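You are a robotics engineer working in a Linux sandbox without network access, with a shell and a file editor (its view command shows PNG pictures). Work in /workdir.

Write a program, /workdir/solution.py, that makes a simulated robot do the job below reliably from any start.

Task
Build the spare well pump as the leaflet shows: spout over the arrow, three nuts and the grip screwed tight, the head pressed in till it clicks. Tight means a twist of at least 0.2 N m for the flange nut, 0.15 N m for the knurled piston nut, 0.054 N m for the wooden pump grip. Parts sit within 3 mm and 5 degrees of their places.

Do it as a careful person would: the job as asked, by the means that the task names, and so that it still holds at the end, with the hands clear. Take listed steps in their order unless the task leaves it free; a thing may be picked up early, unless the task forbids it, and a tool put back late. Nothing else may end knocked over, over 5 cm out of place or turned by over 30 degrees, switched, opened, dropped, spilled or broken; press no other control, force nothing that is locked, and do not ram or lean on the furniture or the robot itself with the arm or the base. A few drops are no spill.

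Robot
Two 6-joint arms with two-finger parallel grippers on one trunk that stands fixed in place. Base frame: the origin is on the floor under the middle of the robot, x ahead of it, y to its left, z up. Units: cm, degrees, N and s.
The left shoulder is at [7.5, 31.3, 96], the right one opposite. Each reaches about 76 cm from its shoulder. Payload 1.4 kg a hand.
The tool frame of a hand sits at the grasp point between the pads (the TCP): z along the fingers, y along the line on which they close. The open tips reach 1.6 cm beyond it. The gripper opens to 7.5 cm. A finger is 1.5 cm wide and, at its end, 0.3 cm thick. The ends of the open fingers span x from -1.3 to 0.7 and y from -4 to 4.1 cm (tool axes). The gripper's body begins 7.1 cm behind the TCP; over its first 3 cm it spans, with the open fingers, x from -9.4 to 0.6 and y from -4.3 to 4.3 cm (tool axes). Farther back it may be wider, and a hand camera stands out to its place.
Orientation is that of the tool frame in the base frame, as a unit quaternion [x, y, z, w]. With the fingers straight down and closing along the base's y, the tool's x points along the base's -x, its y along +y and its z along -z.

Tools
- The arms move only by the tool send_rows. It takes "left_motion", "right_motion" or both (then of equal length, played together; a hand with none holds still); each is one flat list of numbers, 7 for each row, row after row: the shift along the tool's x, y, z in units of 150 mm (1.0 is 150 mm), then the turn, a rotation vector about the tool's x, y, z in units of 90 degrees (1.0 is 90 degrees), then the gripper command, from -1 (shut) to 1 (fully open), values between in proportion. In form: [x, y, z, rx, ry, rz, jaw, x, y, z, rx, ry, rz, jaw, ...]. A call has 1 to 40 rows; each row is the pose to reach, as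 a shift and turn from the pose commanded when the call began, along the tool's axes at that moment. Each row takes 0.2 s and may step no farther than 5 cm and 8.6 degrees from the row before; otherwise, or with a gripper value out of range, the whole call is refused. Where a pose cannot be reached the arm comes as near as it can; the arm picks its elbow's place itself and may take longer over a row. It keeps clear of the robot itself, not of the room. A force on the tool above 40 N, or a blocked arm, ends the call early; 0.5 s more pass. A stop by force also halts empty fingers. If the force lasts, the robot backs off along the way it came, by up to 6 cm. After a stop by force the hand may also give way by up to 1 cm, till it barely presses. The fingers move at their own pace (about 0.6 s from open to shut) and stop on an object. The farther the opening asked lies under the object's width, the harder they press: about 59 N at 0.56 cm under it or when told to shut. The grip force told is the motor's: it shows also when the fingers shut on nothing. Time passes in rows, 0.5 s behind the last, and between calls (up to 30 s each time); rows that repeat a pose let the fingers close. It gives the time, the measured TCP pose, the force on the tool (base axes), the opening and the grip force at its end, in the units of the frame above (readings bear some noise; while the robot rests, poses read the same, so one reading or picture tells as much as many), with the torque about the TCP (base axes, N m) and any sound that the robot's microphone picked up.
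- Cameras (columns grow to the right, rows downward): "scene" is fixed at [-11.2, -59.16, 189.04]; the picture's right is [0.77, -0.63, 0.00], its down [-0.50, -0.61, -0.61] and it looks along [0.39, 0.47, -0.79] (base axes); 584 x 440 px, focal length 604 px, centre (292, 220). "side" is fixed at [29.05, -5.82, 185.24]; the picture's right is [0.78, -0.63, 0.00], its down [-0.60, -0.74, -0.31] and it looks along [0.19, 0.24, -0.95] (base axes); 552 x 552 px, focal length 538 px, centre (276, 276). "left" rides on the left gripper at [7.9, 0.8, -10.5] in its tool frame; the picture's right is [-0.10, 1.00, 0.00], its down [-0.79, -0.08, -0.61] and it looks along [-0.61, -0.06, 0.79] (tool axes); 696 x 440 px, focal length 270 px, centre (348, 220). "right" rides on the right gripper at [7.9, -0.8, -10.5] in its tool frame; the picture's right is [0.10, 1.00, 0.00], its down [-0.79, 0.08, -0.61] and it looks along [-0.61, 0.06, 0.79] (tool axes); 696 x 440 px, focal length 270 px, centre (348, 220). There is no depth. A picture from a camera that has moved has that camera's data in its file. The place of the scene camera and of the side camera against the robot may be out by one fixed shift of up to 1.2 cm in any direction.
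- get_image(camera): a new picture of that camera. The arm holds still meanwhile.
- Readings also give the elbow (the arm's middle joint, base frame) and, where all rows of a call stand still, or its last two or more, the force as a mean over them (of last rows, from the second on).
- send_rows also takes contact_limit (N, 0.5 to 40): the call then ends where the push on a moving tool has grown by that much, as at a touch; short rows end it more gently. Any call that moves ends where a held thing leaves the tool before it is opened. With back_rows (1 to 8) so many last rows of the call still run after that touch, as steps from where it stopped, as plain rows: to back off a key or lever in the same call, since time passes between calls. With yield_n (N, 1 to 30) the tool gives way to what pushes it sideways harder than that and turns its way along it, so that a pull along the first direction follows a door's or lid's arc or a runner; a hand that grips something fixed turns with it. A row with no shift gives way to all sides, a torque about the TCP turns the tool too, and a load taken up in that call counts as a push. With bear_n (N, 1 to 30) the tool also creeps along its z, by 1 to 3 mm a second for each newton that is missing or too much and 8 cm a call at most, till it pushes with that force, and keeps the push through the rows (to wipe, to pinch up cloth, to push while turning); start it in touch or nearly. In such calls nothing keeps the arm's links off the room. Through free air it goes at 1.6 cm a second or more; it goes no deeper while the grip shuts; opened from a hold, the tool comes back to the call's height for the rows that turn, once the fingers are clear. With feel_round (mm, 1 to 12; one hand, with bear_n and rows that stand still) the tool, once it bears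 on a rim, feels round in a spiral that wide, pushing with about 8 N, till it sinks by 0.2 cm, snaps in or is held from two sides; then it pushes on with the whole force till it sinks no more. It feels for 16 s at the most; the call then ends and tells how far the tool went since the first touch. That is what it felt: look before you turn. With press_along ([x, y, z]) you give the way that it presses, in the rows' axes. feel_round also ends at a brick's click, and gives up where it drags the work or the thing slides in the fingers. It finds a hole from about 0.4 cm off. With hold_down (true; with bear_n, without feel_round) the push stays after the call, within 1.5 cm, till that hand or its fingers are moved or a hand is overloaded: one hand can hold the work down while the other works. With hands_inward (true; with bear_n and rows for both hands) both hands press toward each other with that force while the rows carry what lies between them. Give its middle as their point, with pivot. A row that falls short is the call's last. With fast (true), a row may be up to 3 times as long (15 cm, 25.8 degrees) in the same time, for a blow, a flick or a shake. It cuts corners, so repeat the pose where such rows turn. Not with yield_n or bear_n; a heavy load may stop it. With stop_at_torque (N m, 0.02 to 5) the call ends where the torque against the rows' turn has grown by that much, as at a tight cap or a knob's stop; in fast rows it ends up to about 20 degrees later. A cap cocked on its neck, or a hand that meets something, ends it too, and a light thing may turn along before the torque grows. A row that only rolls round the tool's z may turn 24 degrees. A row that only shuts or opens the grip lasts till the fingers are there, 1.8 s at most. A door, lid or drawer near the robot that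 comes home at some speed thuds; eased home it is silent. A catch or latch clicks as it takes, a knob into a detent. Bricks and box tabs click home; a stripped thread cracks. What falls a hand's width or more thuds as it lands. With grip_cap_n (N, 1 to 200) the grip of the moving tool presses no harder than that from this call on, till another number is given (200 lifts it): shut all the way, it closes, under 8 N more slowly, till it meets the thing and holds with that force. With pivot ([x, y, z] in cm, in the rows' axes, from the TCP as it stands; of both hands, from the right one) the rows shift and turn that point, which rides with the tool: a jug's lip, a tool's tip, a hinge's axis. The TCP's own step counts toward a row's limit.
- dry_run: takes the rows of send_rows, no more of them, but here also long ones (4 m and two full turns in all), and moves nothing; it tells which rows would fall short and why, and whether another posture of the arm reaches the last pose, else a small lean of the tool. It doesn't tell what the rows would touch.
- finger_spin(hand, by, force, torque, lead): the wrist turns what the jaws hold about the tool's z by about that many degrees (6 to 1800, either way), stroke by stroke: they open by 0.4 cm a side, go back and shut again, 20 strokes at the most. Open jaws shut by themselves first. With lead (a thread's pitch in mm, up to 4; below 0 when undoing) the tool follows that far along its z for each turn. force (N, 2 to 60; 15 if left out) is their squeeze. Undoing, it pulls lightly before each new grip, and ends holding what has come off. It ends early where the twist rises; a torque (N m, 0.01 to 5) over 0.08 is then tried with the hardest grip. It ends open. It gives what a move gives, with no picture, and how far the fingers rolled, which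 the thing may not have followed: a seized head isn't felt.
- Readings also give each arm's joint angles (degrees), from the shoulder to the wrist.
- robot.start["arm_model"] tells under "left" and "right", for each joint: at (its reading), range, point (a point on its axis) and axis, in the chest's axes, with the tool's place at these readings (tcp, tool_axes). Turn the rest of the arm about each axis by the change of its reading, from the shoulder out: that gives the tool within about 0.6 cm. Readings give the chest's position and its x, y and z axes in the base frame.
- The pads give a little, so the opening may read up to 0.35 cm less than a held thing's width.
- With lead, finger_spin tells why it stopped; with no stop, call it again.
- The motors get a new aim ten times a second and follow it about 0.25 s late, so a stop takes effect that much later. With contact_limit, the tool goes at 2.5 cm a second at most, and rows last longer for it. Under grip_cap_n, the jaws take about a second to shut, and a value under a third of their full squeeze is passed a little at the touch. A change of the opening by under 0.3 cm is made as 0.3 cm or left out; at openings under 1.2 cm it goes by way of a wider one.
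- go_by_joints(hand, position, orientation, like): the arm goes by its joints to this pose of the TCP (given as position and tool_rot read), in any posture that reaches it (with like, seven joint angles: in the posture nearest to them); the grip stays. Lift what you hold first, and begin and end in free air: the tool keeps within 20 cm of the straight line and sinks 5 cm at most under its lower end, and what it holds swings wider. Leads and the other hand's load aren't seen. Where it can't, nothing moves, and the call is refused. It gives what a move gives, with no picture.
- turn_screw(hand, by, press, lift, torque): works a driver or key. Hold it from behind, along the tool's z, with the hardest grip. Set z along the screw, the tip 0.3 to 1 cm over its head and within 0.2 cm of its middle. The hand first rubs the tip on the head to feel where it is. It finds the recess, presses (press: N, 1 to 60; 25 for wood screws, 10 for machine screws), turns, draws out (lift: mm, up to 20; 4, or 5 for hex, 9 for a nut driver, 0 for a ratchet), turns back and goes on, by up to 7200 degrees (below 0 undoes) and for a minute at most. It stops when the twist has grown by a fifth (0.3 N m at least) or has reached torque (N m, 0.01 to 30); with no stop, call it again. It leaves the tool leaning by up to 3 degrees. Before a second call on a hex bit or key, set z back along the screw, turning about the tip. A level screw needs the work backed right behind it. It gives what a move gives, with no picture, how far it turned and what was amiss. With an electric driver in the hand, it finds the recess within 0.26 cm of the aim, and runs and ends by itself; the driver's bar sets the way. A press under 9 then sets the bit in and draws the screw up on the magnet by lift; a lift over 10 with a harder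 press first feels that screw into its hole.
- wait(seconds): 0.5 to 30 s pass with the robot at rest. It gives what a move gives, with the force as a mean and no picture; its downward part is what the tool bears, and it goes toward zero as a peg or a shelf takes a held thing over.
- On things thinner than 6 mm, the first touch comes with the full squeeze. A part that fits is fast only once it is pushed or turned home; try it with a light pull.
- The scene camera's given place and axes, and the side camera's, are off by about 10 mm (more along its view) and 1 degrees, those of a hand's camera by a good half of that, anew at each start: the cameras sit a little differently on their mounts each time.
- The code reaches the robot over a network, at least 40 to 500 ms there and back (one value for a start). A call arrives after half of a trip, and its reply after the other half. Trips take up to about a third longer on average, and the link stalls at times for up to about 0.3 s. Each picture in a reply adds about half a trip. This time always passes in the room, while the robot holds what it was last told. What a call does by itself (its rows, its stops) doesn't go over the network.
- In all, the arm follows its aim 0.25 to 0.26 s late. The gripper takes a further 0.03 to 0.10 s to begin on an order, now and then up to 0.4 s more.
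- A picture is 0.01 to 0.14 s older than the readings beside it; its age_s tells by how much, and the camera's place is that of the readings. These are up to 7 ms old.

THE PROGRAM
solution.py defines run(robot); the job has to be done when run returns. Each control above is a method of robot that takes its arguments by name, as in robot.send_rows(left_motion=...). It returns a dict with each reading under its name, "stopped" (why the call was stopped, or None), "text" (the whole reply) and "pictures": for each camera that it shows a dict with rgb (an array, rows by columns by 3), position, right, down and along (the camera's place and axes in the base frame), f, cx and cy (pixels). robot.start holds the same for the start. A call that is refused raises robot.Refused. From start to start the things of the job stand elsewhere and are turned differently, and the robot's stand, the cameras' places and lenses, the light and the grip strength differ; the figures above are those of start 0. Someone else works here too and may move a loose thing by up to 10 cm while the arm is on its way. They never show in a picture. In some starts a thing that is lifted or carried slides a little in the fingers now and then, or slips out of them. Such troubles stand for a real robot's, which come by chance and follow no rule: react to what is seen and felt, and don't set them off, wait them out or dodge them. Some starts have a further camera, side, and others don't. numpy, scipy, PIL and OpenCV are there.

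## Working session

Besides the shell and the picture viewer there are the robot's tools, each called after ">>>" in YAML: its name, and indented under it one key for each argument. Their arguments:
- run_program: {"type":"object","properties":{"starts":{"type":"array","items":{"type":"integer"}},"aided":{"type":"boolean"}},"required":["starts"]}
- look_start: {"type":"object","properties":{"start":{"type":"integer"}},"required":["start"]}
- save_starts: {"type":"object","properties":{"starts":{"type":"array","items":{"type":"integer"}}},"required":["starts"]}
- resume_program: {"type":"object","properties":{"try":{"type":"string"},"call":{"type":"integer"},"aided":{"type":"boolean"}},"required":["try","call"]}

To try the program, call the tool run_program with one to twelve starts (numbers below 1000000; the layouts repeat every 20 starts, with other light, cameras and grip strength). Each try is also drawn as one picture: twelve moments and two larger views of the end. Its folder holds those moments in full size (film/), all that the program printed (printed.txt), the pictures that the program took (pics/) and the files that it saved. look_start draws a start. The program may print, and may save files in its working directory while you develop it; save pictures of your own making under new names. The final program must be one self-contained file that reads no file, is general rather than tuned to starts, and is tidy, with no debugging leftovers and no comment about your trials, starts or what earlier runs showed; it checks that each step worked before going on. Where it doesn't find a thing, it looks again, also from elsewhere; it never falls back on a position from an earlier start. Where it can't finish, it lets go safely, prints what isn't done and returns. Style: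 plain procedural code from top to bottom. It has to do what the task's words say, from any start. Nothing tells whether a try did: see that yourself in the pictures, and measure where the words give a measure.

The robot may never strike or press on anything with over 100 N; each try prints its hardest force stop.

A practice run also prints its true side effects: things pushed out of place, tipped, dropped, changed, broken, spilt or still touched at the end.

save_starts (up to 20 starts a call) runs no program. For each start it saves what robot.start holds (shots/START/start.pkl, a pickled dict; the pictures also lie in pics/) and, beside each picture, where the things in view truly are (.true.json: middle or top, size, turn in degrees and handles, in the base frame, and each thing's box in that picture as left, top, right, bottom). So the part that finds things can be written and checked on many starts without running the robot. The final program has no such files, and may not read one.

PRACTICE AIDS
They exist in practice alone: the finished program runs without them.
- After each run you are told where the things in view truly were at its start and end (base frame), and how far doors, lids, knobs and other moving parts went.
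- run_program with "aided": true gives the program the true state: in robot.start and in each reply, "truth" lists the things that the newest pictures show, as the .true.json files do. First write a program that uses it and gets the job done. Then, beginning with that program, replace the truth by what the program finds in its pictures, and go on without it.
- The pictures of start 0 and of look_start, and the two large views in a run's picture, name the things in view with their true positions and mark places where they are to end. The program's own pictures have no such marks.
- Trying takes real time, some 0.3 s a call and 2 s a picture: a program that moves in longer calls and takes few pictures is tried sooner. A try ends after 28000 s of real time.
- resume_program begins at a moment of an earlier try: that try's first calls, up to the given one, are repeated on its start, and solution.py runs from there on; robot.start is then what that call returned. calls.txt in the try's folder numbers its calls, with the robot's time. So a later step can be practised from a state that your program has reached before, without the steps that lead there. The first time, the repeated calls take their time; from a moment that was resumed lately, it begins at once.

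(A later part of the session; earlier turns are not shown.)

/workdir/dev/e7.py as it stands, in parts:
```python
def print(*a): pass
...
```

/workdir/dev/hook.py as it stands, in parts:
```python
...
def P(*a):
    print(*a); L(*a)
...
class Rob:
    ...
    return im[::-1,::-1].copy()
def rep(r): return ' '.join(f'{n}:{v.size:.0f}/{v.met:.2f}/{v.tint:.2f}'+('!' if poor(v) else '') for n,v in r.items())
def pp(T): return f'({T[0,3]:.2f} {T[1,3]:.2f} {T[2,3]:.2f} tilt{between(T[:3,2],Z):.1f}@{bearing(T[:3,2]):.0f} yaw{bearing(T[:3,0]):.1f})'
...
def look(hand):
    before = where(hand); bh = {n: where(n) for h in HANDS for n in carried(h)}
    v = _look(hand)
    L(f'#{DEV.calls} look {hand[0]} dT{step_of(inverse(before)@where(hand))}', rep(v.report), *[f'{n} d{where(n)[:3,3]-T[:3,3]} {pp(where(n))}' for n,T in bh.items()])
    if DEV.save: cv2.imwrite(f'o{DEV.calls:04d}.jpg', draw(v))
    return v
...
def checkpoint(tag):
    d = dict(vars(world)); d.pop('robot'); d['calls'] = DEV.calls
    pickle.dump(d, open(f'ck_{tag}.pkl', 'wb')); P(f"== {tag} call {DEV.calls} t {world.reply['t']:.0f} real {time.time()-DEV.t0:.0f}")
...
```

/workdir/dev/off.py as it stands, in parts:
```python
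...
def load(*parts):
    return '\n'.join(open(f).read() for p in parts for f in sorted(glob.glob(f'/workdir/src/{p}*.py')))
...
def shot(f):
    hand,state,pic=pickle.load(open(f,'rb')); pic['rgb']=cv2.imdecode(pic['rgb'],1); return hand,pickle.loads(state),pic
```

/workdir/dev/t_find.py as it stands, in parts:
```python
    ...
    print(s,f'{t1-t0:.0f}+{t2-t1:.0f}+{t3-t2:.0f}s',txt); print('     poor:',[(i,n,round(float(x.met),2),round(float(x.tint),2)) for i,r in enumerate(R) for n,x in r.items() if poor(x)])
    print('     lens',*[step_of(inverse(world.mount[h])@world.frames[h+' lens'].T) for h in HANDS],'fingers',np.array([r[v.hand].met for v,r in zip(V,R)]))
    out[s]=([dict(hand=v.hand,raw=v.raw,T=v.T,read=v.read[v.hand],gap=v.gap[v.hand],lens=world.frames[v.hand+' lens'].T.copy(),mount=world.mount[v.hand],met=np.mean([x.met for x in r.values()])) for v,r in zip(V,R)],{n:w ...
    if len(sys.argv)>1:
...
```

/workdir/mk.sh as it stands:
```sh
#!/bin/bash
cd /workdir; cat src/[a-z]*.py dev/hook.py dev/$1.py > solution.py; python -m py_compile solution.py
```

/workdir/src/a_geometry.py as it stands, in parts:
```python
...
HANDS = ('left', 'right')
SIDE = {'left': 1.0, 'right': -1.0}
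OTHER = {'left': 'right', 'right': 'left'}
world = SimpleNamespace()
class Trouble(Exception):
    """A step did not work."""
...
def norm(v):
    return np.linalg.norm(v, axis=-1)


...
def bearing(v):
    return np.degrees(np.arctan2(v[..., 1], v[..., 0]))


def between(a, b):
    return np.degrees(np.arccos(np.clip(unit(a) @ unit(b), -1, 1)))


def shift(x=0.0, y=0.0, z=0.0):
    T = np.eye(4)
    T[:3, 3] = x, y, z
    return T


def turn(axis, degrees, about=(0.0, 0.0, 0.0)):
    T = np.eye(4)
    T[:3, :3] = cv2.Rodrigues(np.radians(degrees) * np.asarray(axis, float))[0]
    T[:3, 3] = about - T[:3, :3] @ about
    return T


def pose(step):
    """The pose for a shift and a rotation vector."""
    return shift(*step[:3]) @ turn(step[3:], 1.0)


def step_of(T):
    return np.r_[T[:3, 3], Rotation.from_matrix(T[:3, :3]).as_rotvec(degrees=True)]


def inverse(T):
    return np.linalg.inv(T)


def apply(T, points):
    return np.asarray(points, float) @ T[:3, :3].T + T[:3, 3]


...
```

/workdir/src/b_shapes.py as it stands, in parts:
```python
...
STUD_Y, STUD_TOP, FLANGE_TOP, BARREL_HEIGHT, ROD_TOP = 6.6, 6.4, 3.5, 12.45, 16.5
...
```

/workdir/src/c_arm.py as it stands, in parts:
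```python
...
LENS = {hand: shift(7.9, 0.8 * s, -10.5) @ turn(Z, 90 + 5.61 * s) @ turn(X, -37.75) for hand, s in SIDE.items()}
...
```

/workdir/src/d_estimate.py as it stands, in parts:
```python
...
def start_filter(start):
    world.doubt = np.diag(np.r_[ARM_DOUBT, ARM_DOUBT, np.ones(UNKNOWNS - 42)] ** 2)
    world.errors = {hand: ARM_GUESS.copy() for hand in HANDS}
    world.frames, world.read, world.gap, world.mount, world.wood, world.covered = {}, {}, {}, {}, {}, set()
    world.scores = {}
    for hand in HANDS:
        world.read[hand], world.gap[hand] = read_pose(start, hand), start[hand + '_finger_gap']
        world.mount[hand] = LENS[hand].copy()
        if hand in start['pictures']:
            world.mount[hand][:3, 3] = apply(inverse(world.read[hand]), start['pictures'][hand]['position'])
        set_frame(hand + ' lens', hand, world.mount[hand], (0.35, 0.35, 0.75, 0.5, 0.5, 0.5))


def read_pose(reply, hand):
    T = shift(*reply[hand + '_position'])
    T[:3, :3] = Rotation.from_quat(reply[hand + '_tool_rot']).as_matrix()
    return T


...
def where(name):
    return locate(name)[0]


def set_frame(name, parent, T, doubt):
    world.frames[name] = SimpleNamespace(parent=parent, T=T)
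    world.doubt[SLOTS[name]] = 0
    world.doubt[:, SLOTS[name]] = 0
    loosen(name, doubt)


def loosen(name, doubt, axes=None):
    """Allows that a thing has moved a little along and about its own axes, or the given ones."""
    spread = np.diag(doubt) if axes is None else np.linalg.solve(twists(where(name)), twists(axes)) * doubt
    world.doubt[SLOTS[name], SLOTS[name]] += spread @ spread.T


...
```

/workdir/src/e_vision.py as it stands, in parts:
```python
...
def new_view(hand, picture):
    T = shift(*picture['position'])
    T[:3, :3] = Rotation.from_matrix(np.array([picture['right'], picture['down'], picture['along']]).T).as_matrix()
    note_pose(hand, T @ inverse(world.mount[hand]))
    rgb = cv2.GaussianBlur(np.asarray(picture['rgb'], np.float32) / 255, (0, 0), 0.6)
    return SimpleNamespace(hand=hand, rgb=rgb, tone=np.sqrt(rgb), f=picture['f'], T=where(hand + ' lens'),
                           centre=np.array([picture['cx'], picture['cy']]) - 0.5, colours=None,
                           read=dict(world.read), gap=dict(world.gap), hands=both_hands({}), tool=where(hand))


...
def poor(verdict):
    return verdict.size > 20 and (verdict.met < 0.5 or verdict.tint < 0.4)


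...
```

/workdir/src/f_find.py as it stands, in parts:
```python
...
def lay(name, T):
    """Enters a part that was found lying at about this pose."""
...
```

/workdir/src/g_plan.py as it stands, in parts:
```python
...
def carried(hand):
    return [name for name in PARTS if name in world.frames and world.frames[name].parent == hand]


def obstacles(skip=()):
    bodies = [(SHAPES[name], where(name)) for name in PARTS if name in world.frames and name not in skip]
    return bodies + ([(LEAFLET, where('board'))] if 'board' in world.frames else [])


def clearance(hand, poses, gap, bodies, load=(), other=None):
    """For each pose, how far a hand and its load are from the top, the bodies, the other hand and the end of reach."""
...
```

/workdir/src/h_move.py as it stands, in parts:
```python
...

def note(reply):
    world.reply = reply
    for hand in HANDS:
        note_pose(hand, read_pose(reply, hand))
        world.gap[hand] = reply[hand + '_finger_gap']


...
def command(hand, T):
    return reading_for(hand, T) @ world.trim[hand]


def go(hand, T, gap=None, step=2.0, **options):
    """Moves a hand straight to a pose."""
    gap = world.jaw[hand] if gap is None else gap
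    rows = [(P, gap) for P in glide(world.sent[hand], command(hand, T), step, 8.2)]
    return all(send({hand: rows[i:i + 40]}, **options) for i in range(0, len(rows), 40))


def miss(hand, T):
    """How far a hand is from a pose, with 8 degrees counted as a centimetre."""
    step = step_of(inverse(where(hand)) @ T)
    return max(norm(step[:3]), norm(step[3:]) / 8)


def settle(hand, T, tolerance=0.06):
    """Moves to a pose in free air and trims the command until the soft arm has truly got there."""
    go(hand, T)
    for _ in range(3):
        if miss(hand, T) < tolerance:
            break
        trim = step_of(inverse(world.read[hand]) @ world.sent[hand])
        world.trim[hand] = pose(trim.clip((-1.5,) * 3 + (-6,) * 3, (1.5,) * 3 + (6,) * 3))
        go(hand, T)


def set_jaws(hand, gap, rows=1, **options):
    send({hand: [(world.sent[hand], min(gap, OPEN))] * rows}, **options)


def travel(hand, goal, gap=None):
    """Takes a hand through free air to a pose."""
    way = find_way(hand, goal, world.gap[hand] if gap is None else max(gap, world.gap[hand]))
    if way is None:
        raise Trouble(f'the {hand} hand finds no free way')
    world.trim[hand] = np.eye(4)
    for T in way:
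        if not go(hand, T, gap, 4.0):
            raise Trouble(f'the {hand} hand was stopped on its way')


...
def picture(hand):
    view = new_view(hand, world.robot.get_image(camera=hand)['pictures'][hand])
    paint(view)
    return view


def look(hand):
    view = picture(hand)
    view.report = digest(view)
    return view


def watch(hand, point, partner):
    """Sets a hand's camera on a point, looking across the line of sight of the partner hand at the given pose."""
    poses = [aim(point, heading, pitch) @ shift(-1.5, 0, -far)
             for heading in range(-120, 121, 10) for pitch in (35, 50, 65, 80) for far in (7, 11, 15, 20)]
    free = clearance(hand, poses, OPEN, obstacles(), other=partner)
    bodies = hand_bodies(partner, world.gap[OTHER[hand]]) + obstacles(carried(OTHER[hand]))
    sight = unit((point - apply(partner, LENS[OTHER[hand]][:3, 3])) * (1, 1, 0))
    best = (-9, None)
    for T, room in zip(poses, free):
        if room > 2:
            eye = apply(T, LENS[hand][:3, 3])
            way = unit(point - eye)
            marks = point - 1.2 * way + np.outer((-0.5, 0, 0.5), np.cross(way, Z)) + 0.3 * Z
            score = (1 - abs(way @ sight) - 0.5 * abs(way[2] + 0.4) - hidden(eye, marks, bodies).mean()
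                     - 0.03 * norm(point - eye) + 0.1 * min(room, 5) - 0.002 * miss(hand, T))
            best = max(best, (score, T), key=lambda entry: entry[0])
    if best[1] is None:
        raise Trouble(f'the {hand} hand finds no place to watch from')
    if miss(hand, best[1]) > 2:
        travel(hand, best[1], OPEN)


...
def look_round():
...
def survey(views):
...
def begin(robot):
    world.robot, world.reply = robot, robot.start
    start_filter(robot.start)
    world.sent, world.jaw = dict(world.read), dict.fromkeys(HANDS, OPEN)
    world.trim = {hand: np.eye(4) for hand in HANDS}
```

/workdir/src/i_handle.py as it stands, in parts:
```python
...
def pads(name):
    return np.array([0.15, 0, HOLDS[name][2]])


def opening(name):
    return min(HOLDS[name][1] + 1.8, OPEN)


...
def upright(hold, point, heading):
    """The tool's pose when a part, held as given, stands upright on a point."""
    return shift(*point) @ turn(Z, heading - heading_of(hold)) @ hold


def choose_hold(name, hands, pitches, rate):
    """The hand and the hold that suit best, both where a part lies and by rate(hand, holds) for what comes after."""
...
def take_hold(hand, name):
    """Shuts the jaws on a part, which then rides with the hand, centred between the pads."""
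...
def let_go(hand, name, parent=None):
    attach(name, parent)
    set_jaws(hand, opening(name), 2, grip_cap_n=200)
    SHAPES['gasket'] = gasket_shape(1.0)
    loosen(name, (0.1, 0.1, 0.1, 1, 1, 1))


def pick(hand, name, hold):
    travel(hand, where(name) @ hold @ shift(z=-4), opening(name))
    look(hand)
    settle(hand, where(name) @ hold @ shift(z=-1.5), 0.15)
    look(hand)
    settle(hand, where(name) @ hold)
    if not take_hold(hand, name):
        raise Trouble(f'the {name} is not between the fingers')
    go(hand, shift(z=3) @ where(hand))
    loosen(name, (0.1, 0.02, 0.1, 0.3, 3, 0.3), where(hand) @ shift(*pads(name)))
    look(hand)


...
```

```bash
cd /workdir; python - <<'E'
s=open('src/h_move.py').read()
a=s.index("def settle"); b=s.index("def set_jaws")
s=s[:a]+'''def settle(hand, T, marks, tolerance, upward=0.4):
    """Moves through free air until the marks, given in the tool's axes, truly are where the pose T puts them."""
    for _ in range(8):
        go(hand, T)
        misses = apply(T, marks) - apply(where(hand), marks)
        if norm(misses * (1, 1, upward)).max() < tolerance:
            break
        trim = world.trim[hand][:3, 3] + 0.4 * misses.mean(0) @ T[:3, :3]
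        world.trim[hand] = shift(*trim.clip(-0.6, 0.6))


'''+s[b:]
open('src/h_move.py','w').write(s)
s=open('src/i_handle.py').read()
a=s.index("def pick(")
s=s[:a]+'''def slacken(hand, name, amount=1.0):
    """Allows that a part has slid or swung between the pads."""
    loosen(name, np.array((0.15, 0.02, 0.15, 0.4, 4, 0.4)) * amount, where(hand) @ shift(*pads(name)))


def pick(hand, name, hold):
    travel(hand, where(name) @ hold @ shift(z=-4), opening(name))
    look(hand)
    go(hand, where(name) @ hold @ shift(z=-1.5))
    look(hand)
    settle(hand, where(name) @ hold, [pads(name)], 0.13, 1.0)
    if not take_hold(hand, name):
        raise Trouble(f'the {name} is not between the fingers')
    go(hand, shift(z=3) @ where(hand))
    slacken(hand, name)
    look(hand)


# ---------------------------------------------------------------- fitting parts together

# For each part: what it goes on, where on that it enters, and how much farther down it slides.
SEATS = {'gasket': ('foot', (0, 0, STUD_TOP), 2.9), 'poppet': ('foot', (0, 0, FLANGE_TOP), 1.54),
         'barrel': ('foot', (0, 0, STUD_TOP), 2.6), 'nut1': ('foot', (0, -STUD_Y, STUD_TOP), 1.86),
         'nut2': ('foot', (0, STUD_Y, STUD_TOP), 1.86), 'piston': ('barrel', (0, 0, BARREL_HEIGHT), 11.05),
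         'seal': ('piston', (0, 0, ROD_TOP), 3.0), 'knurl': ('piston', (0, 0, ROD_TOP), 3.0),
         'head': ('piston', (0, 0, ROD_TOP), 6.2), 'grip': ('piston', (0, 0, ROD_TOP), 1.3)}


def entry(name):
    base, point, _ = SEATS[name]
    return apply(where(base), point)


def over_seat(name, hold, heading, height):
    """The tool's pose when a part, held as given, is at some height over its entry, the fingers toward heading."""
    T = upright(hold, entry(name) + height * Z, heading)
    if name in ('gasket', 'barrel', 'grip'):
        period = 360 if name == 'barrel' else 180
        skew = bearing(where('foot')[:3, 0]) - bearing((T @ inverse(hold))[:3, 0])
        T = turn(Z, (skew + period / 2) % period - period / 2, entry(name)) @ T
    return T


def held_at(name, heading, height):
    return over_seat(name, inverse(world.frames[name].T), heading, height)


def holes(name):
    """The points of a held part that have to meet their counterparts, in the tool's axes."""
    ys = (STUD_Y, -STUD_Y) if name in ('gasket', 'barrel') else (0,)
    return apply(world.frames[name].T, [(0, y, 0) for y in ys])


def look_both(hand):
    look(OTHER[hand])
    return look(hand)


def enter(hand, name, heading, tolerance, depth=0.7):
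    """Lines a held part up over its seat with both cameras and lets it in by the first few millimetres."""
    for _ in range(5):
        for _ in range(5):
            settle(hand, held_at(name, heading, 0.35), holes(name), 0.8 * tolerance)
            look_both(hand)
            misses = apply(held_at(name, heading, 0.35), holes(name)) - apply(where(hand), holes(name))
            if norm(misses * (1, 1, 0.3)).max() < tolerance:
                break
        go(hand, held_at(name, heading, -depth), step=0.15)
        slacken(hand, name)
        look_both(hand)
        if (apply(where(hand), holes(name))[:, 2] < entry(name)[2] - 0.3).all():
            return
        go(hand, shift(z=0.8) @ where(hand), step=0.3)
        slacken(hand, name)
        look_both(hand)
    raise Trouble(f'the {name} does not go in')


def fetch(name, hands, pitches, headings):
    """Takes a part and brings it over its seat, with the other hand's camera on it; gives hand and heading."""
    bodies = obstacles([name, SEATS[name][0]] if SEATS[name][0] == 'piston' else [name])

    def rates(hand, holds):
        return np.array([np.min([clearance(hand, [over_seat(name, hold, heading * SIDE[hand], height) for hold in holds],
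                                           opening(name), bodies) + extra for height, extra in ((2, 0), (-0.7, 0.8))], 0)
                         - 0.02 * i for i, heading in enumerate(headings)])

    hand, hold = choose_hold(name, hands, pitches, lambda hand, holds: rates(hand, holds).max(0))
    if hand is None:
        raise Trouble(f'the {name} is out of reach')
    heading = headings[rates(hand, [hold]).argmax()] * SIDE[hand]
    pick(hand, name, hold)
    travel(hand, held_at(name, heading, 2))
    watch(OTHER[hand], entry(name), where(hand))
    slacken(hand, name)
    look_both(hand)
    return hand, heading


def withdraw(hand):
    go(hand, where(hand) @ shift(z=-4))


def put_in(name, pitches, headings, tolerance):
    hand, heading = fetch(name, HANDS, pitches, headings)
    enter(hand, name, heading, tolerance)
    go(hand, held_at(name, heading, -SEATS[name][2]), step=0.4)
    let_go(hand, name, 'foot')
    withdraw(hand)
    loosen(name, (0.1, 0.1, 0.3, 1, 1, 1))
    look_both(hand)
'''
open('src/i_handle.py','w').write(s)
s=open('dev/hook.py').read()
s+='''def rel(n, b='foot'): P(n, 'on', b, pp(inverse(where(b)) @ where(n)))
'''
s=s.replace("def rep(r): return ' '.join(f'{n}:{v.size:.0f}/{v.met:.2f}/{v.tint:.2f}'+('!' if poor(v) else '') for n,v in r.items())","def rep(r): return ' '.join(f'{n[:4]}:{v.size:.0f}/{v.met*100:.0f}'+(f'/t{v.tint*100:.0f}!' if poor(v) else '') for n,v in r.items() if v.size>60 or n in HANDS)")
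s=s.replace("""*[f'{n} d{where(n)[:3,3]-T[:3,3]} {pp(where(n))}' for n,T in bh.items()])""","""'|', *[f'{n} d{where(n)[:3,3]-T[:3,3]} off{where(n)[:3,3]-entry(n)} tilt{between(where(n)[:3,2],Z):.1f}' for n,T in bh.items()])""")
open('dev/hook.py','w').write(s)
E
cat > dev/x1.py <<'E'
def run(robot):
    begin(Rob(robot))
    survey(look_round())
    checkpoint('survey')
    put_in('gasket', (35, 25, 45), (-90,), 0.07); rel('gasket'); checkpoint('gasket')
    put_in('poppet', (40, 30, 50), (-50, -70, -30), 0.08); rel('poppet'); checkpoint('poppet')
    put_in('barrel', (45, 55, 35, 65), (-50,), 0.07); rel('barrel'); checkpoint('barrel')
E
./mk.sh x1; cat > lg.sh <<'E'
#!/bin/bash
# lg.sh [pattern] [run]
d=$(ls -d /workdir/runs/${2}* | tail -1); grep -E "${1:-.}" $d/log.txt | sed -e 's/ F\[.*\] g/ g/' -e 's/  */ /g' | cut -c1-${W:-260}
E
chmod +x lg.sh
```

```text
(no output)
```

>>> run_program:
  starts: [1]

```text
start 1: the program ran to its end; ended at 222 s after 236 calls; force stops 0; side effects: none; picture: runs/016_start1/film.png
truly, at the start (base frame, cm): pump foot middle [53.6, 2.0, 76.4], turned -90.0 degrees; rubber gasket middle [37.0, 31.0, 74.1], turned -90.0 degrees; brass poppet middle [46.6, 19.7, 74.8], turned -60.0 degrees; pump barrel middle [50.4, 31.0, 79.4], turned -90.0 degrees; pump piston middle [43.6, -35.5, 81.4], turned 82.0 degrees; leather seal middle [61.3, -24.3, 73.9], turned -168.0 degrees; flange nut middle [43.6, 12.4, 74.0], turned -70.0 degrees; flange nut middle [36.2, 2.9, 74.0], turned 74.0 degrees; knurled piston nut middle [41.3, -11.0, 74.5], turned 5.0 degrees; pump head middle [51.0, -32.0, 74.6], turned -90.0 degrees; wooden pump grip middle [38.0, -30.0, 75.1], turned -90.0 degrees; pump board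 middle [47.0, 2.0, 73.2], turned -90.0 degrees
truly, at the end (base frame, cm): pump foot middle [53.6, 2.0, 76.4], turned -90.0 degrees; rubber gasket middle [53.1, 1.9, 76.9], turned 90.0 degrees; brass poppet middle [53.0, 2.1, 76.8], turned -109.0 degrees; pump barrel middle [50.3, 2.1, 83.3], turned -90.0 degrees; pump piston middle [43.6, -35.5, 81.4], turned 82.0 degrees; leather seal middle [61.3, -24.3, 73.9], turned -168.0 degrees; flange nut middle [43.6, 12.4, 74.0], turned -70.0 degrees; flange nut middle [36.2, 2.9, 74.0], turned 74.0 degrees; knurled piston nut middle [41.3, -11.0, 74.5], turned 5.0 degrees; pump head middle [51.0, -32.0, 74.6], turned -90.0 degrees; wooden pump grip middle [38.0, -30.0, 75.1], turned -90.0 degrees; pump board middle [47.0, 2.0, 73.2], turned -90.0 degrees; pump leaflet middle [73.8, 4.5, 85.3], turned -89.0 degrees
== survey call 20 t 26 real 29
gasket on foot (0.01 0.36 3.88 tilt1.5@-36 yaw-0.5)
== gasket call 129 t 124 real 189
poppet on foot (0.04 -0.08 1.91 tilt0.1@57 yaw130.6)
== poppet call 160 t 156 real 234
barrel on foot (0.08 -0.13 3.84 tilt0.5@25 yaw0.5)
== barrel call 236 t 222 real 374
```

```bash
cd /workdir; ./lg.sh "look|==" | tail -n 62
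```

```text
#66 look l dT[-0.09 -0.01 0. -0.04 -0.09 -0.06] boar:483/100 gask:893/94 foot:1261/75 nut2:341/95 knur:142/94 left:239/100 pist:175/84/t34! | gasket d[-0.01 -0.08 0.05] off[ 0. -0.09 0.48] tilt0.2
#68 look r dT[ 0.1 -0.02 0.11 0.02 -0.02 0.06] boar:389/98 gask:560/75 foot:1383/74 barr:349/98 nut1:125/100 popp:424/92 seal:112/79 righ:296/100 | gasket d[-0. 0.02 0.1 ] off[ 0.15 0.08 -0.14] tilt0.6
#69 look l dT[-0.16 -0.06 0.02 0.06 -0.05 0.03] boar:476/100 head:69/92 gask:878/94 foot:1363/72 pist:167/87 nut2:347/97 knur:142/95 left:239/98 | gasket d[-0.05 -0.16 0.05] off[ 0.1 -0.08 -0.1 ] tilt0.8
#71 look r dT[ 0.1 -0.02 0.11 0.03 -0.02 0.07] boar:389/98 gask:459/89 foot:1431/77 barr:349/98 nut1:125/100 popp:424/92 seal:112/77 righ:296/100 | gasket d[-0. -0.09 -0.1 ] off[ 0.17 -0.17 0.51] tilt1.0
#72 look l dT[-0.02 -0.06 0.07 0.06 0.16 -0.04] boar:484/100 gask:880/92 foot:1282/70 nut2:342/97 knur:142/93 left:240/97 pist:174/91/t22! | gasket d[-0.06 -0.03 0.03] off[ 0.1 -0.2 0.54] tilt1.2
#81 look r dT[ 0.1 -0.02 0.11 0.03 -0.02 0.07] boar:389/98 gask:409/82 foot:1431/74 barr:349/97 nut1:125/100 popp:424/91 seal:112/81 righ:296/100 | gasket d[0.01 0. 0.01] off[ 0.08 -0.03 0.39] tilt0.3
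#82 look l dT[-0.12 -0.12 0.07 0.26 -0.05 -0.01] boar:483/100 gask:881/92 foot:1291/81 nut2:339/97 knur:142/93 left:240/98 pist:174/86/t35! | gasket d[-0.12 -0.12 0.02] off[-0.04 -0.16 0.4 ] tilt0.2
#84 look r dT[ 0.1 -0.02 0.11 0.04 -0.02 0.07] boar:389/95 gask:408/80 foot:1431/76 barr:349/100 nut1:125/100 popp:424/91 seal:112/81 righ:296/100 | gasket d[0. 0. 0.] off[ 0.01 -0. 0.4 ] tilt0.3
#85 look l dT[-0.1 -0.05 0.07 0.09 -0.03 -0.02] boar:482/100 gask:879/92 foot:1284/79 nut2:338/97 knur:141/93 left:240/98 pist:174/81/t25! | gasket d[-0.05 -0.11 0. ] off[-0.04 -0.12 0.4 ] tilt0.3
#87 look r dT[ 0.1 -0.01 0.11 0.03 -0.03 0.07] boar:389/100 gask:414/81 foot:1431/75 barr:349/100 nut1:125/100 popp:424/92 seal:114/79 righ:296/100 | gasket d[-0. 0. 0.] off[-0.01 -0.01 0.39] tilt0.4
#88 look l dT[-0.1 -0.03 0.06 0.07 -0.02 -0.01] boar:482/100 gask:882/92 foot:1286/80 nut2:338/96 knur:141/94 left:240/100 pist:174/82/t30! | gasket d[-0.03 -0.11 0.01] off[-0.04 -0.13 0.41] tilt0.4
#90 look r dT[ 0.11 -0.01 0.11 0.03 -0.02 0.07] boar:389/95 gask:419/80 foot:1431/73 barr:349/100 nut1:125/100 popp:424/91 seal:114/83 righ:296/100 | gasket d[-0. 0. 0.] off[-0.02 -0.02 0.4 ] tilt0.4
#91 look l dT[-0.1 -0.03 0.06 0.06 -0.03 -0. ] boar:483/98 gask:883/92 foot:1291/81 pist:174/83 nut2:338/97 knur:141/94 left:240/98 | gasket d[-0.03 -0.11 0.01] off[-0.05 -0.13 0.4 ] tilt0.4
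#93 look r dT[ 0.11 -0.01 0.11 0.04 -0.02 0.07] boar:389/98 gask:429/83 foot:1431/76 barr:349/100 nut1:125/100 popp:424/92 seal:114/82 righ:296/100 | gasket d[-0. 0. 0.] off[ 0.01 -0.02 0.39] tilt0.5
#94 look l dT[-0.07 -0.03 0.02 0.08 0. -0.06] boar:481/100 gask:876/93 foot:1290/81 nut2:337/97 knur:141/94 left:240/100 pist:174/85/t26! | gasket d[-0.03 -0.06 0.03] off[-0.03 -0.08 0.41] tilt0.4
#96 look r dT[ 0.1 -0.01 0.11 0.03 -0.02 0.07] boar:390/95 gask:570/89 foot:1375/73 barr:349/100 nut1:125/100 popp:424/93 seal:114/81 righ:296/100 | gasket d[-0.01 -0.19 0.09] off[-0.09 -0.15 -0.23] tilt0.8
#97 look l dT[-0.12 0.02 -0.02 -0.14 -0.02 -0.05] boar:494/100 foot:1352/78 nut2:342/97 knur:141/93 left:252/94 gask:858/38/t97! pist:170/77/t23! | gasket d[ 0.02 -0.08 0.02] off[-0.07 -0.23 -0.22] tilt0.8
#99 look r dT[ 0.1 -0.02 0.11 0.04 -0.03 0.08] boar:389/98 gask:570/88 foot:1404/74 barr:349/100 nut1:125/100 popp:424/91 seal:114/85 righ:296/100 | gasket d[-0.01 0.05 -0.12] off[-0.16 -0.15 0.16] tilt0.8
#100 look l dT[-0.07 -0.04 0.05 -0.01 0.15 0.08] boar:467/100 gask:873/60 foot:1299/62 nut2:336/86 knur:141/94 left:256/91 pist:176/80/t22! | gasket d[-0.03 -0.08 0.06] off[-0.2 -0.23 0.21] tilt0.8
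#105 look r dT[ 0.1 -0.02 0.12 0.04 -0.02 0.08] boar:390/98 gask:399/85 foot:1432/75 barr:349/100 nut1:125/100 popp:424/91 seal:106/86 righ:296/100 | gasket d[ 0.01 -0. 0.02] off[ 0.04 -0. 0.39] tilt0.2
#106 look l dT[-0.1 -0.12 0.06 0.2 -0.01 -0.09] boar:478/100 gask:872/63 foot:1281/79 nut2:334/98 knur:141/93 left:256/92 pist:178/85/t25! | gasket d[-0.12 -0.1 0.02] off[-0.08 -0.11 0.41] tilt0.4
#115 look r dT[ 0.09 -0.02 0.12 0.04 -0.03 0.08] boar:389/98 gask:386/89 foot:1437/75 barr:349/100 nut1:125/100 popp:424/94 seal:106/81 righ:296/100 | gasket d[ 0.01 -0. 0.01] off[ 0.1 -0.02 0.43] tilt0.1
#116 look l dT[-0.05 -0.04 0.03 -0.06 0.08 -0.04] boar:473/100 gask:873/64 foot:1288/81 nut2:335/97 knur:141/93 left:256/92 pist:180/86/t22! | gasket d[-0.03 -0.05 0.01] off[ 0.06 -0.07 0.44] tilt0.1
#120 look r dT[ 0.09 -0.02 0.12 0.04 -0.03 0.08] boar:381/98 gask:387/90 foot:1437/75 barr:349/98 nut1:125/100 popp:424/91 seal:106/84 righ:296/100 | gasket d[ 0. -0. 0.01] off[0.01 0. 0.32] tilt0.3
#121 look l dT[-0.07 -0. 0. -0.07 0.04 0.02] boar:473/100 gask:873/64 foot:1301/83 nut2:334/95 knur:141/93 left:256/94 pist:177/95/t24! | gasket d[ 0. -0.05 0.04] off[ 0. -0.05 0.36] tilt0.3
#123 look r dT[ 0.09 -0.02 0.12 0.04 -0.04 0.08] boar:381/98 gask:558/87 foot:1406/74 barr:349/100 nut1:125/100 popp:424/90 seal:106/84 righ:296/100 | gasket d[ 0. -0.06 0.11] off[-0.03 -0.02 -0.37] tilt0.3
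#124 look l dT[-0.12 -0.01 -0.03 -0.12 0. 0.06] boar:491/100 foot:1356/78 nut2:340/96 knur:141/94 left:260/93 gask:859/38/t96! pist:170/91/t23! | gasket d[-0.01 -0.09 0.05] off[-0.05 -0.11 -0.32] tilt0.5
#128 look r dT[ 0.09 -0.02 0.12 0.04 -0.05 0.09] boar:381/98 gask:694/51 foot:1167/71 barr:349/100 nut1:125/100 popp:424/90 seal:106/89 righ:296/100 |
#129 look l dT[-0.05 -0.07 0.02 0.07 0.04 -0.13] boar:505/99 head:99/90 foot:1371/86 nut2:274/95 knur:83/98 left:265/100 gask:840/34/t82! pist:185/80/t20! |
== gasket call 129 t 124 real 189
#133 look l dT[-0.13 -0. -0.05 0.29 -0.31 0. ] boar:350/98 gask:659/52 foot:1378/79 barr:1083/93 nut1:297/97 popp:331/98 seal:68/85 left:252/100 |
#135 look l dT[ 0.02 -0.01 -0.06 -0.01 -0.02 0.06] boar:310/100 gask:617/67 foot:1383/78 barr:1308/90 nut1:339/98 popp:358/98 left:252/100 |
#141 look l dT[ 0.07 0.11 -0.07 -0.05 0.03 -0.15] boar:300/100 gask:743/56 foot:1428/77 barr:1355/91 nut1:357/95 popp:331/87 left:224/98 | poppet d[-0.12 0.1 0. ] off[-6.78 17.77 -0.74] tilt1.5
#146 look r dT[ 0.07 -0.18 0.04 0.17 0.12 -0.02] boar:357/100 gask:603/51 foot:1235/84 barr:373/83 nut1:194/93 popp:192/91 righ:296/100 | poppet d[-0.03 0.05 0.01] off[-0.3 0.06 1.63] tilt1.3
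#147 look l dT[ 0.04 0.03 -0.04 -0.18 0.17 0.22] boar:309/98 head:153/96 grip:123/90 foot:1523/85 pist:305/95 popp:329/93 knur:254/100 left:224/96 gask:920/38/t81! | poppet d[ 0.04 0.03 -0. ] off[-0.24 0.11 1.63] tilt0.7
#151 look r dT[ 0.06 -0.1 0.05 -0. 0.08 -0.03] boar:357/100 gask:584/50 foot:1235/84 barr:373/73 nut1:195/94 popp:157/91 righ:296/100 | poppet d[ 0.03 -0.02 0.02] off[-0. -0. 0.31] tilt0.3
#152 look l dT[-0.07 -0.05 -0.03 -0.06 -0.04 0. ] boar:322/100 head:138/94 grip:127/99 foot:1649/81 pist:307/96 popp:285/92 knur:261/94 left:224/92 gask:903/34/t80! | poppet d[-0.01 -0.05 0.06] off[-0. -0.03 0.38] tilt0.1
#154 look r dT[ 0.06 -0.1 0.06 0. 0.07 -0.03] boar:357/100 gask:572/52 foot:1235/88 barr:373/77 nut1:195/93 popp:148/89 righ:296/100 | poppet d[ 0.01 0. -0.01] off[-0.01 0. -0.57] tilt1.0
#155 look l dT[-0.03 -0.03 -0. 0.01 -0.02 -0.02] boar:299/100 head:136/94 grip:130/95 foot:1770/75 pist:310/93 popp:252/99 knur:262/98 left:224/94 gask:873/42/t76! | poppet d[-0.02 -0.05 0. ] off[-0.01 -0.05 -0.56] tilt0.3
#159 look r dT[ 0.05 -0.1 0.06 0. 0.06 -0.05] boar:357/100 gask:617/51 foot:1228/86 barr:372/85 nut1:195/91 righ:296/100 |
#160 look l dT[-0.01 -0.03 0. 0.11 0.06 0.04] boar:385/100 head:132/96 grip:113/88 foot:1548/89 pist:283/91 popp:73/98 knur:219/100 left:252/96 gask:796/40/t70! |
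== poppet call 160 t 156 real 234
#164 look l dT[-0.24 -0.07 -0.03 0.15 -0.3 -0.13] boar:377/100 gask:91/59 foot:111/89 barr:917/83 nut2:113/89 left:264/95 |
#166 look l dT[-0.05 0.04 -0.02 -0.1 0.02 0.09] boar:357/100 barr:1040/88 nut1:60/91 nut2:90/86 left:264/96 |
#172 look l dT[ 0.06 -0.09 0.05 0.11 0.11 -0.21] boar:343/100 foot:158/74 barr:998/84 nut1:144/92 left:168/87 | barrel d[-0.21 0. -0.09] off[-0.85 29.34 -4.04] tilt1.2
#177 look r dT[ 0.13 0.01 0.14 -0.13 0.03 -0.39] boar:206/100 gask:650/50/t95! foot:1128/74 barr:694/87 nut1:267/97 righ:296/100 | barrel d[ 0.03 0.07 -0.08] off[-0.77 1.22 1.25] tilt3.0
#178 look l dT[ 0.05 -0.12 0.03 -0.04 0.41 0.04] boar:328/99 head:127/90 foot:195/87 barr:1006/84 pist:175/86 knur:183/100 left:168/97 | barrel d[-0.1 -0.08 0.03] off[-0.87 1.17 1.28] tilt2.8
#187 look r dT[ 0.07 -0.1 0.15 0.11 0.03 0.05] boar:205/100 gask:649/62 foot:1086/76 barr:724/82 nut1:268/98 righ:296/100 | barrel d[ 0.04 -0.05 0.03] off[-0.08 0.32 -0.02] tilt1.9
#188 look l dT[ 0.01 -0.02 -0.02 -0.07 0.18 -0.08] boar:337/99 head:161/93 foot:204/91 barr:1014/82 pist:182/83 knur:193/100 left:168/97 | barrel d[-0.04 0. 0.01] off[-0.12 0.35 -0.01] tilt2.0
#197 look r dT[ 0.1 -0.1 0.15 0.05 0.06 0. ] boar:205/100 gask:647/56 foot:1084/73 barr:725/83 nut1:268/100 righ:296/100 | barrel d[ 0.02 -0.03 0.02] off[-0.13 0.33 -0.03] tilt1.8
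#198 look l dT[-0.04 -0.02 -0.01 -0.1 0.01 -0. ] boar:337/98 head:161/94 foot:204/95 barr:1013/81 pist:183/93 knur:193/100 left:168/97 | barrel d[ 0. -0.03 0.04] off[-0.13 0.32 0. ] tilt1.8
#207 look r dT[ 0.09 -0.1 0.14 0.04 0.08 -0.01] boar:205/100 gask:646/54 foot:1088/72 barr:721/85 nut1:268/98 righ:296/100 | barrel d[ 0.01 -0.02 0.01] off[-0.14 0.33 -0.03] tilt1.8
#208 look l dT[-0.05 -0.03 -0.01 -0.09 0. 0.03] boar:337/98 head:160/93 foot:204/91 barr:1012/81 pist:183/91 knur:193/100 left:168/97 | barrel d[ 0. -0.03 0.04] off[-0.14 0.32 0.01] tilt1.7
#217 look r dT[ 0.09 -0.1 0.14 0.03 0.07 -0.02] boar:221/100 gask:647/55 foot:1095/72 barr:721/85 nut1:268/99 righ:296/100 | barrel d[ 0.01 -0.01 0. ] off[-0.12 0.34 -0.02] tilt1.7
#218 look l dT[-0.05 -0.04 -0.01 -0.07 -0.02 0.03] boar:337/98 head:160/93 foot:204/93 barr:1012/83 pist:183/93 knur:193/100 left:168/97 | barrel d[-0.01 -0.04 0.04] off[-0.14 0.31 0.02] tilt1.6
#227 look r dT[ 0.09 -0.1 0.13 0.04 0.09 -0.01] boar:221/100 gask:646/56 foot:1095/73 barr:721/85 nut1:271/98 seal:63/60 righ:296/100 | barrel d[ 0.01 -0.02 0.02] off[-0.1 0.29 0.01] tilt2.1
#228 look l dT[-0.07 -0.03 0. -0.09 0.04 -0.04] boar:337/99 head:157/90 foot:212/91 barr:1012/78 pist:183/83 knur:193/100 left:168/97 | barrel d[-0. -0.06 0.05] off[-0.11 0.25 0.06] tilt2.1
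#230 look r dT[ 0.09 -0.09 0.14 0.04 0.08 -0.01] boar:221/100 gask:579/57 foot:1087/75 barr:772/90 nut1:271/99 righ:296/100 | barrel d[ 0.14 -0.2 0. ] off[-0.02 0.16 -1.06] tilt0.8
#231 look l dT[-0.07 -0.04 -0.03 -0.09 -0.04 -0.1 ] boar:297/100 head:117/91 foot:235/91 barr:1096/79 pist:155/85 knur:191/100 left:168/100 | barrel d[-0.05 -0.08 0.05] off[-0.07 0.1 -1.01] tilt0.9
#235 look r dT[ 0.08 -0.1 0.14 0.04 0.08 -0.02] boar:221/100 foot:1101/75 barr:825/90 nut1:271/99 righ:296/100 gask:309/59/t9! |
#236 look l dT[-0.2 -0.11 0.04 0.19 -0.05 0.18] boar:394/99 head:82/93 grip:87/77 foot:254/84 barr:1069/84 pist:195/80 knur:98/95 left:264/100 |
== barrel call 236 t 222 real 374
```

```bash
cd /workdir; W=200 ./lg.sh "^#(17[1-69]|18[0-6]|229|23[2-4]) " | cut -c1-130; grep -E "^#(169|171|176|180) " runs/016_start1/log.txt | grep -o "F\[.*"; cd dev; python - <<'E'
from off import *
D={h:[] for h in HANDS}
for f in sorted(glob.glob('../runs/016_start1/s*.pkl')):
    h,w,pic=shot(f); T=shift(*pic['position']); T[:3,:3]=Rotation.from_matrix(np.array([pic['right'],pic['down'],pic['along']]).T).as_matrix()
    D[h].append(step_of(inverse(LENS[h])@inverse(read_pose(w['reply'],h))@T))
print(pic['position'],pic['right'],w['reply']['left_position'],w['reply']['left_tool_rot'])
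np.set_printoptions(precision=3)
for h in HANDS: print(h,np.median(D[h],0),np.std(D[h],0),step_of(inverse(LENS[h])@w['mount'][h]))
for s in range(6):
    st=pickle.load(open(f'../shots/{s}/start.pkl','rb')); o=[]
    for h in HANDS:
        pic=st['pictures'][h]; T=shift(*pic['position']); T[:3,:3]=Rotation.from_matrix(np.array([pic['right'],pic['down'],pic['along']]).T).as_matrix()
        o.append(step_of(inverse(LENS[h])@inverse(read_pose(st,h))@T))
    print(s,*o)
E
```

```text
#171 t169 l n2 (53.58 31.70 86.37 h-69.8 p44.2 r-0.5) lag[-0.37 0.12 -0.33] [ 0.6 0.9 -0.1] g5.56/56.3 
#172 look l dT[ 0.06 -0.09 0.05 0.11 0.11 -0.21] boar:343/100 foot:158/74 barr:998/84 nut1:144/92 left:168/87 | barrel d[-0.21 0. 
#173 t171 l n6 (50.57 31.60 89.52 h-27.3 p41.9 r-1.0) lag[-0.65 0.01 -0.65] [0.3 2.3 0.1] g5.56/56.9 
#174 t174 l n8 (52.73 3.76 93.62 h-66.9 p43.1 r-0.6) lag[-0.5 0.83 -0.78] [1.4 1.6 0.5] g5.56/56.8 
#175 t175 l n1 (53.62 3.28 91.61 h-69.0 p42.7 r-0.6) lag[-0.56 0.89 -0.7 ] [1.8 1.6 0.4] g5.56/56.8 
#176 t176 r n4 (41.69 -1.74 87.11 h20.4 p64.7 r0.1) lag[-0.14 0.05 -0.21] [-0.1 0.2 0.4] g7.5/0.2 
#179 t178 l n1 (53.72 3.03 90.29 h-69.3 p43.6 r-0.5) lag[-0.43 0.55 -0.39] [1.1 1. 0.1] g5.56/56.8 
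#180 t179 l n1 (53.96 2.70 90.25 h-69.0 p43.5 r-0.9) lag[-0.44 0.51 -0.55] [1.1 1.4 0.3] g5.56/57.0 
#181 t180 l n1 (54.05 2.56 90.33 h-69.0 p43.3 r-0.9) lag[-0.51 0.51 -0.6 ] [1.4 1.5 0.4] g5.56/57.0 
#182 t181 l n1 (54.06 2.58 90.33 h-69.0 p43.3 r-0.9) lag[-0.59 0.51 -0.58] [1.4 1.5 0.4] g5.56/57.1 
#183 t182 l n1 (54.18 2.61 90.26 h-68.9 p43.3 r-1.0) lag[-0.55 0.52 -0.63] [1.3 1.6 0.5] g5.56/56.7 
#184 t183 l n1 (54.30 2.57 90.22 h-68.9 p43.3 r-1.0) lag[-0.46 0.47 -0.67] [1.3 1.6 0.5] g5.55/56.9 
#185 t183 l n1 (54.35 2.61 90.36 h-69.0 p43.3 r-0.9) lag[-0.41 0.49 -0.55] [1.4 1.5 0.4] g5.55/57.0 
#186 t184 l n1 (54.30 2.62 90.27 h-69.0 p43.2 r-1.0) lag[-0.43 0.51 -0.63] [1.4 1.6 0.3] g5.55/57.2 
#229 t216 l n7 (54.26 2.49 89.25 h-69.2 p42.5 r-0.8) lag[-0.42 0.49 -0.63] [1.5 1.6 0.1] g5.55/56.9 
#232 t219 l n5 (54.18 2.36 87.72 h-69.0 p41.6 r-0.8) lag[-0.51 0.39 -0.27] [1.1 1.2 0.4] g5.55/56.5 
#233 t220 l n2 (54.23 2.38 87.79 h-69.0 p41.5 r-0.7) lag[-0.46 0.41 -0.2 ] [1.2 1.2 0.5] g7.35/0.1 {'grip_cap_n': 200} 
#234 t222 l n3 (53.86 4.47 90.82 h-68.9 p41.6 r-0.7) lag[ 0.02 0.01 -0.23] [-0. 0. 0.1] g7.35/0.0 
F[-0.8, 0.5, 1.2] T[-0.05, 0.03, 0.02] g7.36/0.0   
F[0.3, -0.5, -5.2] T[-0.08, -0.06, 0.0] g5.56/56.3   
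F[0.6, 0.2, 1.0] T[-0.04, 0.03, 0.05] g7.5/0.2   
F[-5.5, 2.3, -4.6] T[-0.03, -0.08, -0.04] g5.56/57.0   
[49.19 16.19 93.3 ] [0.95 0.31 0.01] [53.21, 4.06, 90.11] [0.519, 0.787, -0.204, 0.263]
left [-0.12  -0.064  0.02  -0.012  0.019 -0.004] [0.06  0.03  0.045 0.048 0.058 0.056] [-0.098 -0.112 -0.028  0.    -0.     0.   ]
right [ 0.047 -0.056  0.137 -0.013 -0.073  0.032] [0.054 0.04  0.021 0.044 0.058 0.039] [ 0.038  0.094  0.099  0.    -0.     0.   ]
0 [-0.034 -0.095 -0.033  0.004  0.065  0.019] [ 0.015  0.075  0.073  0.023 -0.027 -0.014]
1 [-0.098 -0.112 -0.028 -0.016  0.015  0.016] [ 0.038  0.094  0.099  0.033 -0.101 -0.024]
2 [-0.119 -0.002  0.036  0.071 -0.132 -0.054] [ 0.144 -0.03   0.568  0.041 -0.142  0.019]
3 [ 0.012 -0.067 -0.044  0.     0.125 -0.003] [-0.051  0.035  0.023 -0.047 -0.031  0.036]
4 [ 0.073 -0.081 -0.007 -0.042  0.054  0.026] [-0.118 -0.019  0.013 -0.016  0.015  0.077]
5 [-0.059 -0.132 -0.034  0.082  0.033 -0.111] [ 0.066  0.073  0.096  0.097 -0.018 -0.068]
```

```bash
cd /workdir/dev; python - <<'E'
from off import *
np.set_printoptions(precision=2)
out={h:[] for h in HANDS}
for f in sorted(glob.glob('../runs/016_start1/s*.pkl')):
    h,w,pic=shot(f); R=read_pose(w['reply'],h)
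    d=pic['position']-apply(R,LENS[h][:3,3])
    out[h].append(f[-8:-4]+str(d)+str(d@R[:3,:3]))
for h in HANDS: print(h); print('\n'.join(out[h][:8]+out[h][-14:]))
E
```

```text
left
0004[-0.08 -0.12 -0.08][ 0.1  -0.12  0.05]
0006[-0.09 -0.08 -0.06][ 0.13 -0.02  0.04]
0008[-0.16 -0.08 -0.07][ 0.17 -0.08  0.02]
0010[-0.13 -0.03 -0.07][ 0.05 -0.13  0.05]
0022[-0.09 -0.02 -0.05][0.05 0.09 0.03]
0024[-0.08 -0.03 -0.06][0.06 0.08 0.03]
0029[-0.12 -0.08 -0.04][ 0.09  0.12 -0.01]
0035[-0.14 -0.02 -0.06][ 0.02 -0.13  0.06]
0152[-0.14 -0.05 -0.05][ 0.08 -0.13  0.01]
0155[-0.12 -0.04 -0.11][ 0.1  -0.11  0.06]
0160[-0.11 -0.05 -0.08][ 0.08 -0.11  0.04]
0164[-0.1  -0.06 -0.09][ 0.05 -0.11  0.08]
0166[-0.09 -0.05 -0.07][ 0.04 -0.1   0.07]
0172[-0.13 -0.02 -0.1 ][ 0.09 -0.12  0.07]
0178[-0.15 -0.03 -0.05][ 0.06 -0.15  0.03]
0188[-0.14 -0.02 -0.05][ 0.06 -0.13  0.02]
0198[-0.14 -0.02 -0.06][ 0.07 -0.13  0.03]
0208[-0.14 -0.02 -0.05][ 0.06 -0.13  0.03]
0218[-0.14 -0.01 -0.06][ 0.07 -0.13  0.03]
0228[-0.14 -0.06 -0.04][ 0.03 -0.15  0.04]
0231[-0.16 -0.03 -0.06][ 0.07 -0.16  0.03]
0236[-0.09 -0.02  0.  ][ 0.01 -0.09 -0.01]
right
0013[ 0.16  0.01 -0.01][-0.15  0.01  0.06]
0015[0.17 0.08 0.  ][-0.09  0.16  0.01]
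0017[ 0.12  0.07 -0.06][-0.1   0.07  0.08]
0019[ 0.1   0.02 -0.  ][-0.06 -0.08  0.02]
0034[ 0.15  0.06 -0.03][-0.03  0.06  0.15]
0044[ 0.15  0.05 -0.03][-0.03  0.05  0.15]
0053[ 0.13  0.07 -0.03][-0.03  0.07  0.13]
0059[ 0.14  0.06 -0.03][-0.03  0.06  0.14]
0123[ 0.15  0.06 -0.03][-0.03  0.06  0.15]
0128[ 0.15  0.06 -0.04][-0.02  0.06  0.15]
0146[0.13 0.05 0.01][-0.09 -0.04  0.09]
0151[0.13 0.03 0.01][-0.08 -0.06  0.09]
0154[0.13 0.03 0.01][-0.08 -0.06  0.09]
0159[0.13 0.03 0.01][-0.08 -0.06  0.09]
0177[ 0.16  0.08 -0.05][-0.03  0.02  0.18]
0187[ 0.16  0.04 -0.01][-0.07 -0.01  0.15]
0197[ 0.16  0.02 -0.02][-0.05 -0.03  0.15]
0207[ 0.16  0.01 -0.01][-0.06 -0.04  0.15]
0217[ 0.16  0.01 -0.02][-0.05 -0.04  0.15]
0227[ 0.16  0.01 -0.01][-0.06 -0.04  0.15]
0230[ 0.16  0.02 -0.01][-0.06 -0.03  0.15]
0235[ 0.16  0.02 -0.01][-0.06 -0.03  0.15]
```

```bash
cd /workdir; python - <<'E'
s=open('src/d_estimate.py').read()
s=s.replace("world.frames, world.read, world.gap, world.mount, world.wood, world.covered = {}, {}, {}, {}, {}, set()","world.frames, world.read, world.gap, world.wood, world.covered = {}, {}, {}, {}, set()")
s=s.replace('''        world.mount[hand] = LENS[hand].copy()
        if hand in start['pictures']:
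            world.mount[hand][:3, 3] = apply(inverse(world.read[hand]), start['pictures'][hand]['position'])
        set_frame(hand + ' lens', hand, world.mount[hand], (0.35, 0.35, 0.75, 0.5, 0.5, 0.5))''','''        set_frame(hand + ' lens', hand, LENS[hand], (0.45, 0.45, 0.9, 0.5, 0.5, 0.5))''')
open('src/d_estimate.py','w').write(s)
s=open('src/e_vision.py').read()
a=s.index("    T = shift(*picture['position'])"); b=s.index("    rgb = cv2")
s=s[:a]+s[b:]
s=s.replace("(verdict.met < 0.5 or verdict.tint < 0.4)","verdict.met + min(verdict.tint, 0.45) < 0.95")
open('src/e_vision.py','w').write(s)
s=open('src/f_find.py').read()
s=s.replace("world.mount[hand]","LENS[hand]")
open('src/f_find.py','w').write(s)
s=open('src/h_move.py').read()
a=s.index("        trim = world.trim"); b=s.index("def set_jaws")
s=s[:a]+'''        step = step_of(inverse(where(hand)) @ T)
        trim = step_of(world.trim[hand]) + step * (0.9 if norm(step[:3]) > 0.3 else 0.4)
        world.trim[hand] = pose(trim.clip(-TRIM_LIMIT, TRIM_LIMIT))


'''+s[b:]
s=s.replace("def note(reply)","TRIM_LIMIT = np.array([1.5, 1.5, 1.5, 4, 4, 4])\n\n\ndef note(reply)")
s=s.replace("    world.trim[hand] = np.eye(4)\n    for T in way","    if not carried(hand):\n        world.trim[hand] = np.eye(4)\n    for T in way")
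open('src/h_move.py','w').write(s)
s=open('src/i_handle.py').read()
s=s.replace('''def withdraw(hand):
''','''def withdraw(hand):
    world.trim[hand] = np.eye(4)
''')
open('src/i_handle.py','w').write(s)
E
sed -i 's/world.mount\[h\]/LENS[h]/; s/mount=world.mount\[v.hand\],//' dev/t_find.py
cat >> src/i_handle.py <<'E'


def arc(hand, hold, point, first, last, gap, sink=0.0):
    """Rows that take a hand round an upright axis, from one heading to another."""
    shares = np.linspace(0, 1, int(abs(last - first) / 8.2) + 2)[1:]
    return [(command(hand, upright(hold, point - share * sink * Z, first + share * (last - first))), gap)
            for share in shares]
E
cat > dev/x1.py <<'E'
def run(robot):
    begin(Rob(robot))
    survey(look_round())
    checkpoint('survey')
    put_in('gasket', (35, 25, 45), (-90,), 0.07); rel('gasket'); checkpoint('gasket')
    world.covered.add('gasket')
    put_in('poppet', (40, 30, 50), (-50, -70, -30), 0.08); rel('poppet'); checkpoint('poppet')
    put_in('barrel', (45, 55, 35, 65), (-50,), 0.07); rel('barrel'); checkpoint('barrel')
    world.covered.add('poppet')
    if where('nut1')[1,3] < where('nut2')[1,3]:
        a,b=where('nut1'),where('nut2'); lay('nut1',b); lay('nut2',a)
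    name='nut1'
    hand, heading = fetch(name, ['left'], (50,45,40), (-55,))
    for _ in range(3):
        settle(hand, held_at(name, heading, 0.3), holes(name), 0.04); look_both(hand)
    checkpoint('nutover')
E
./mk.sh x1
```

```text
(no output)
```

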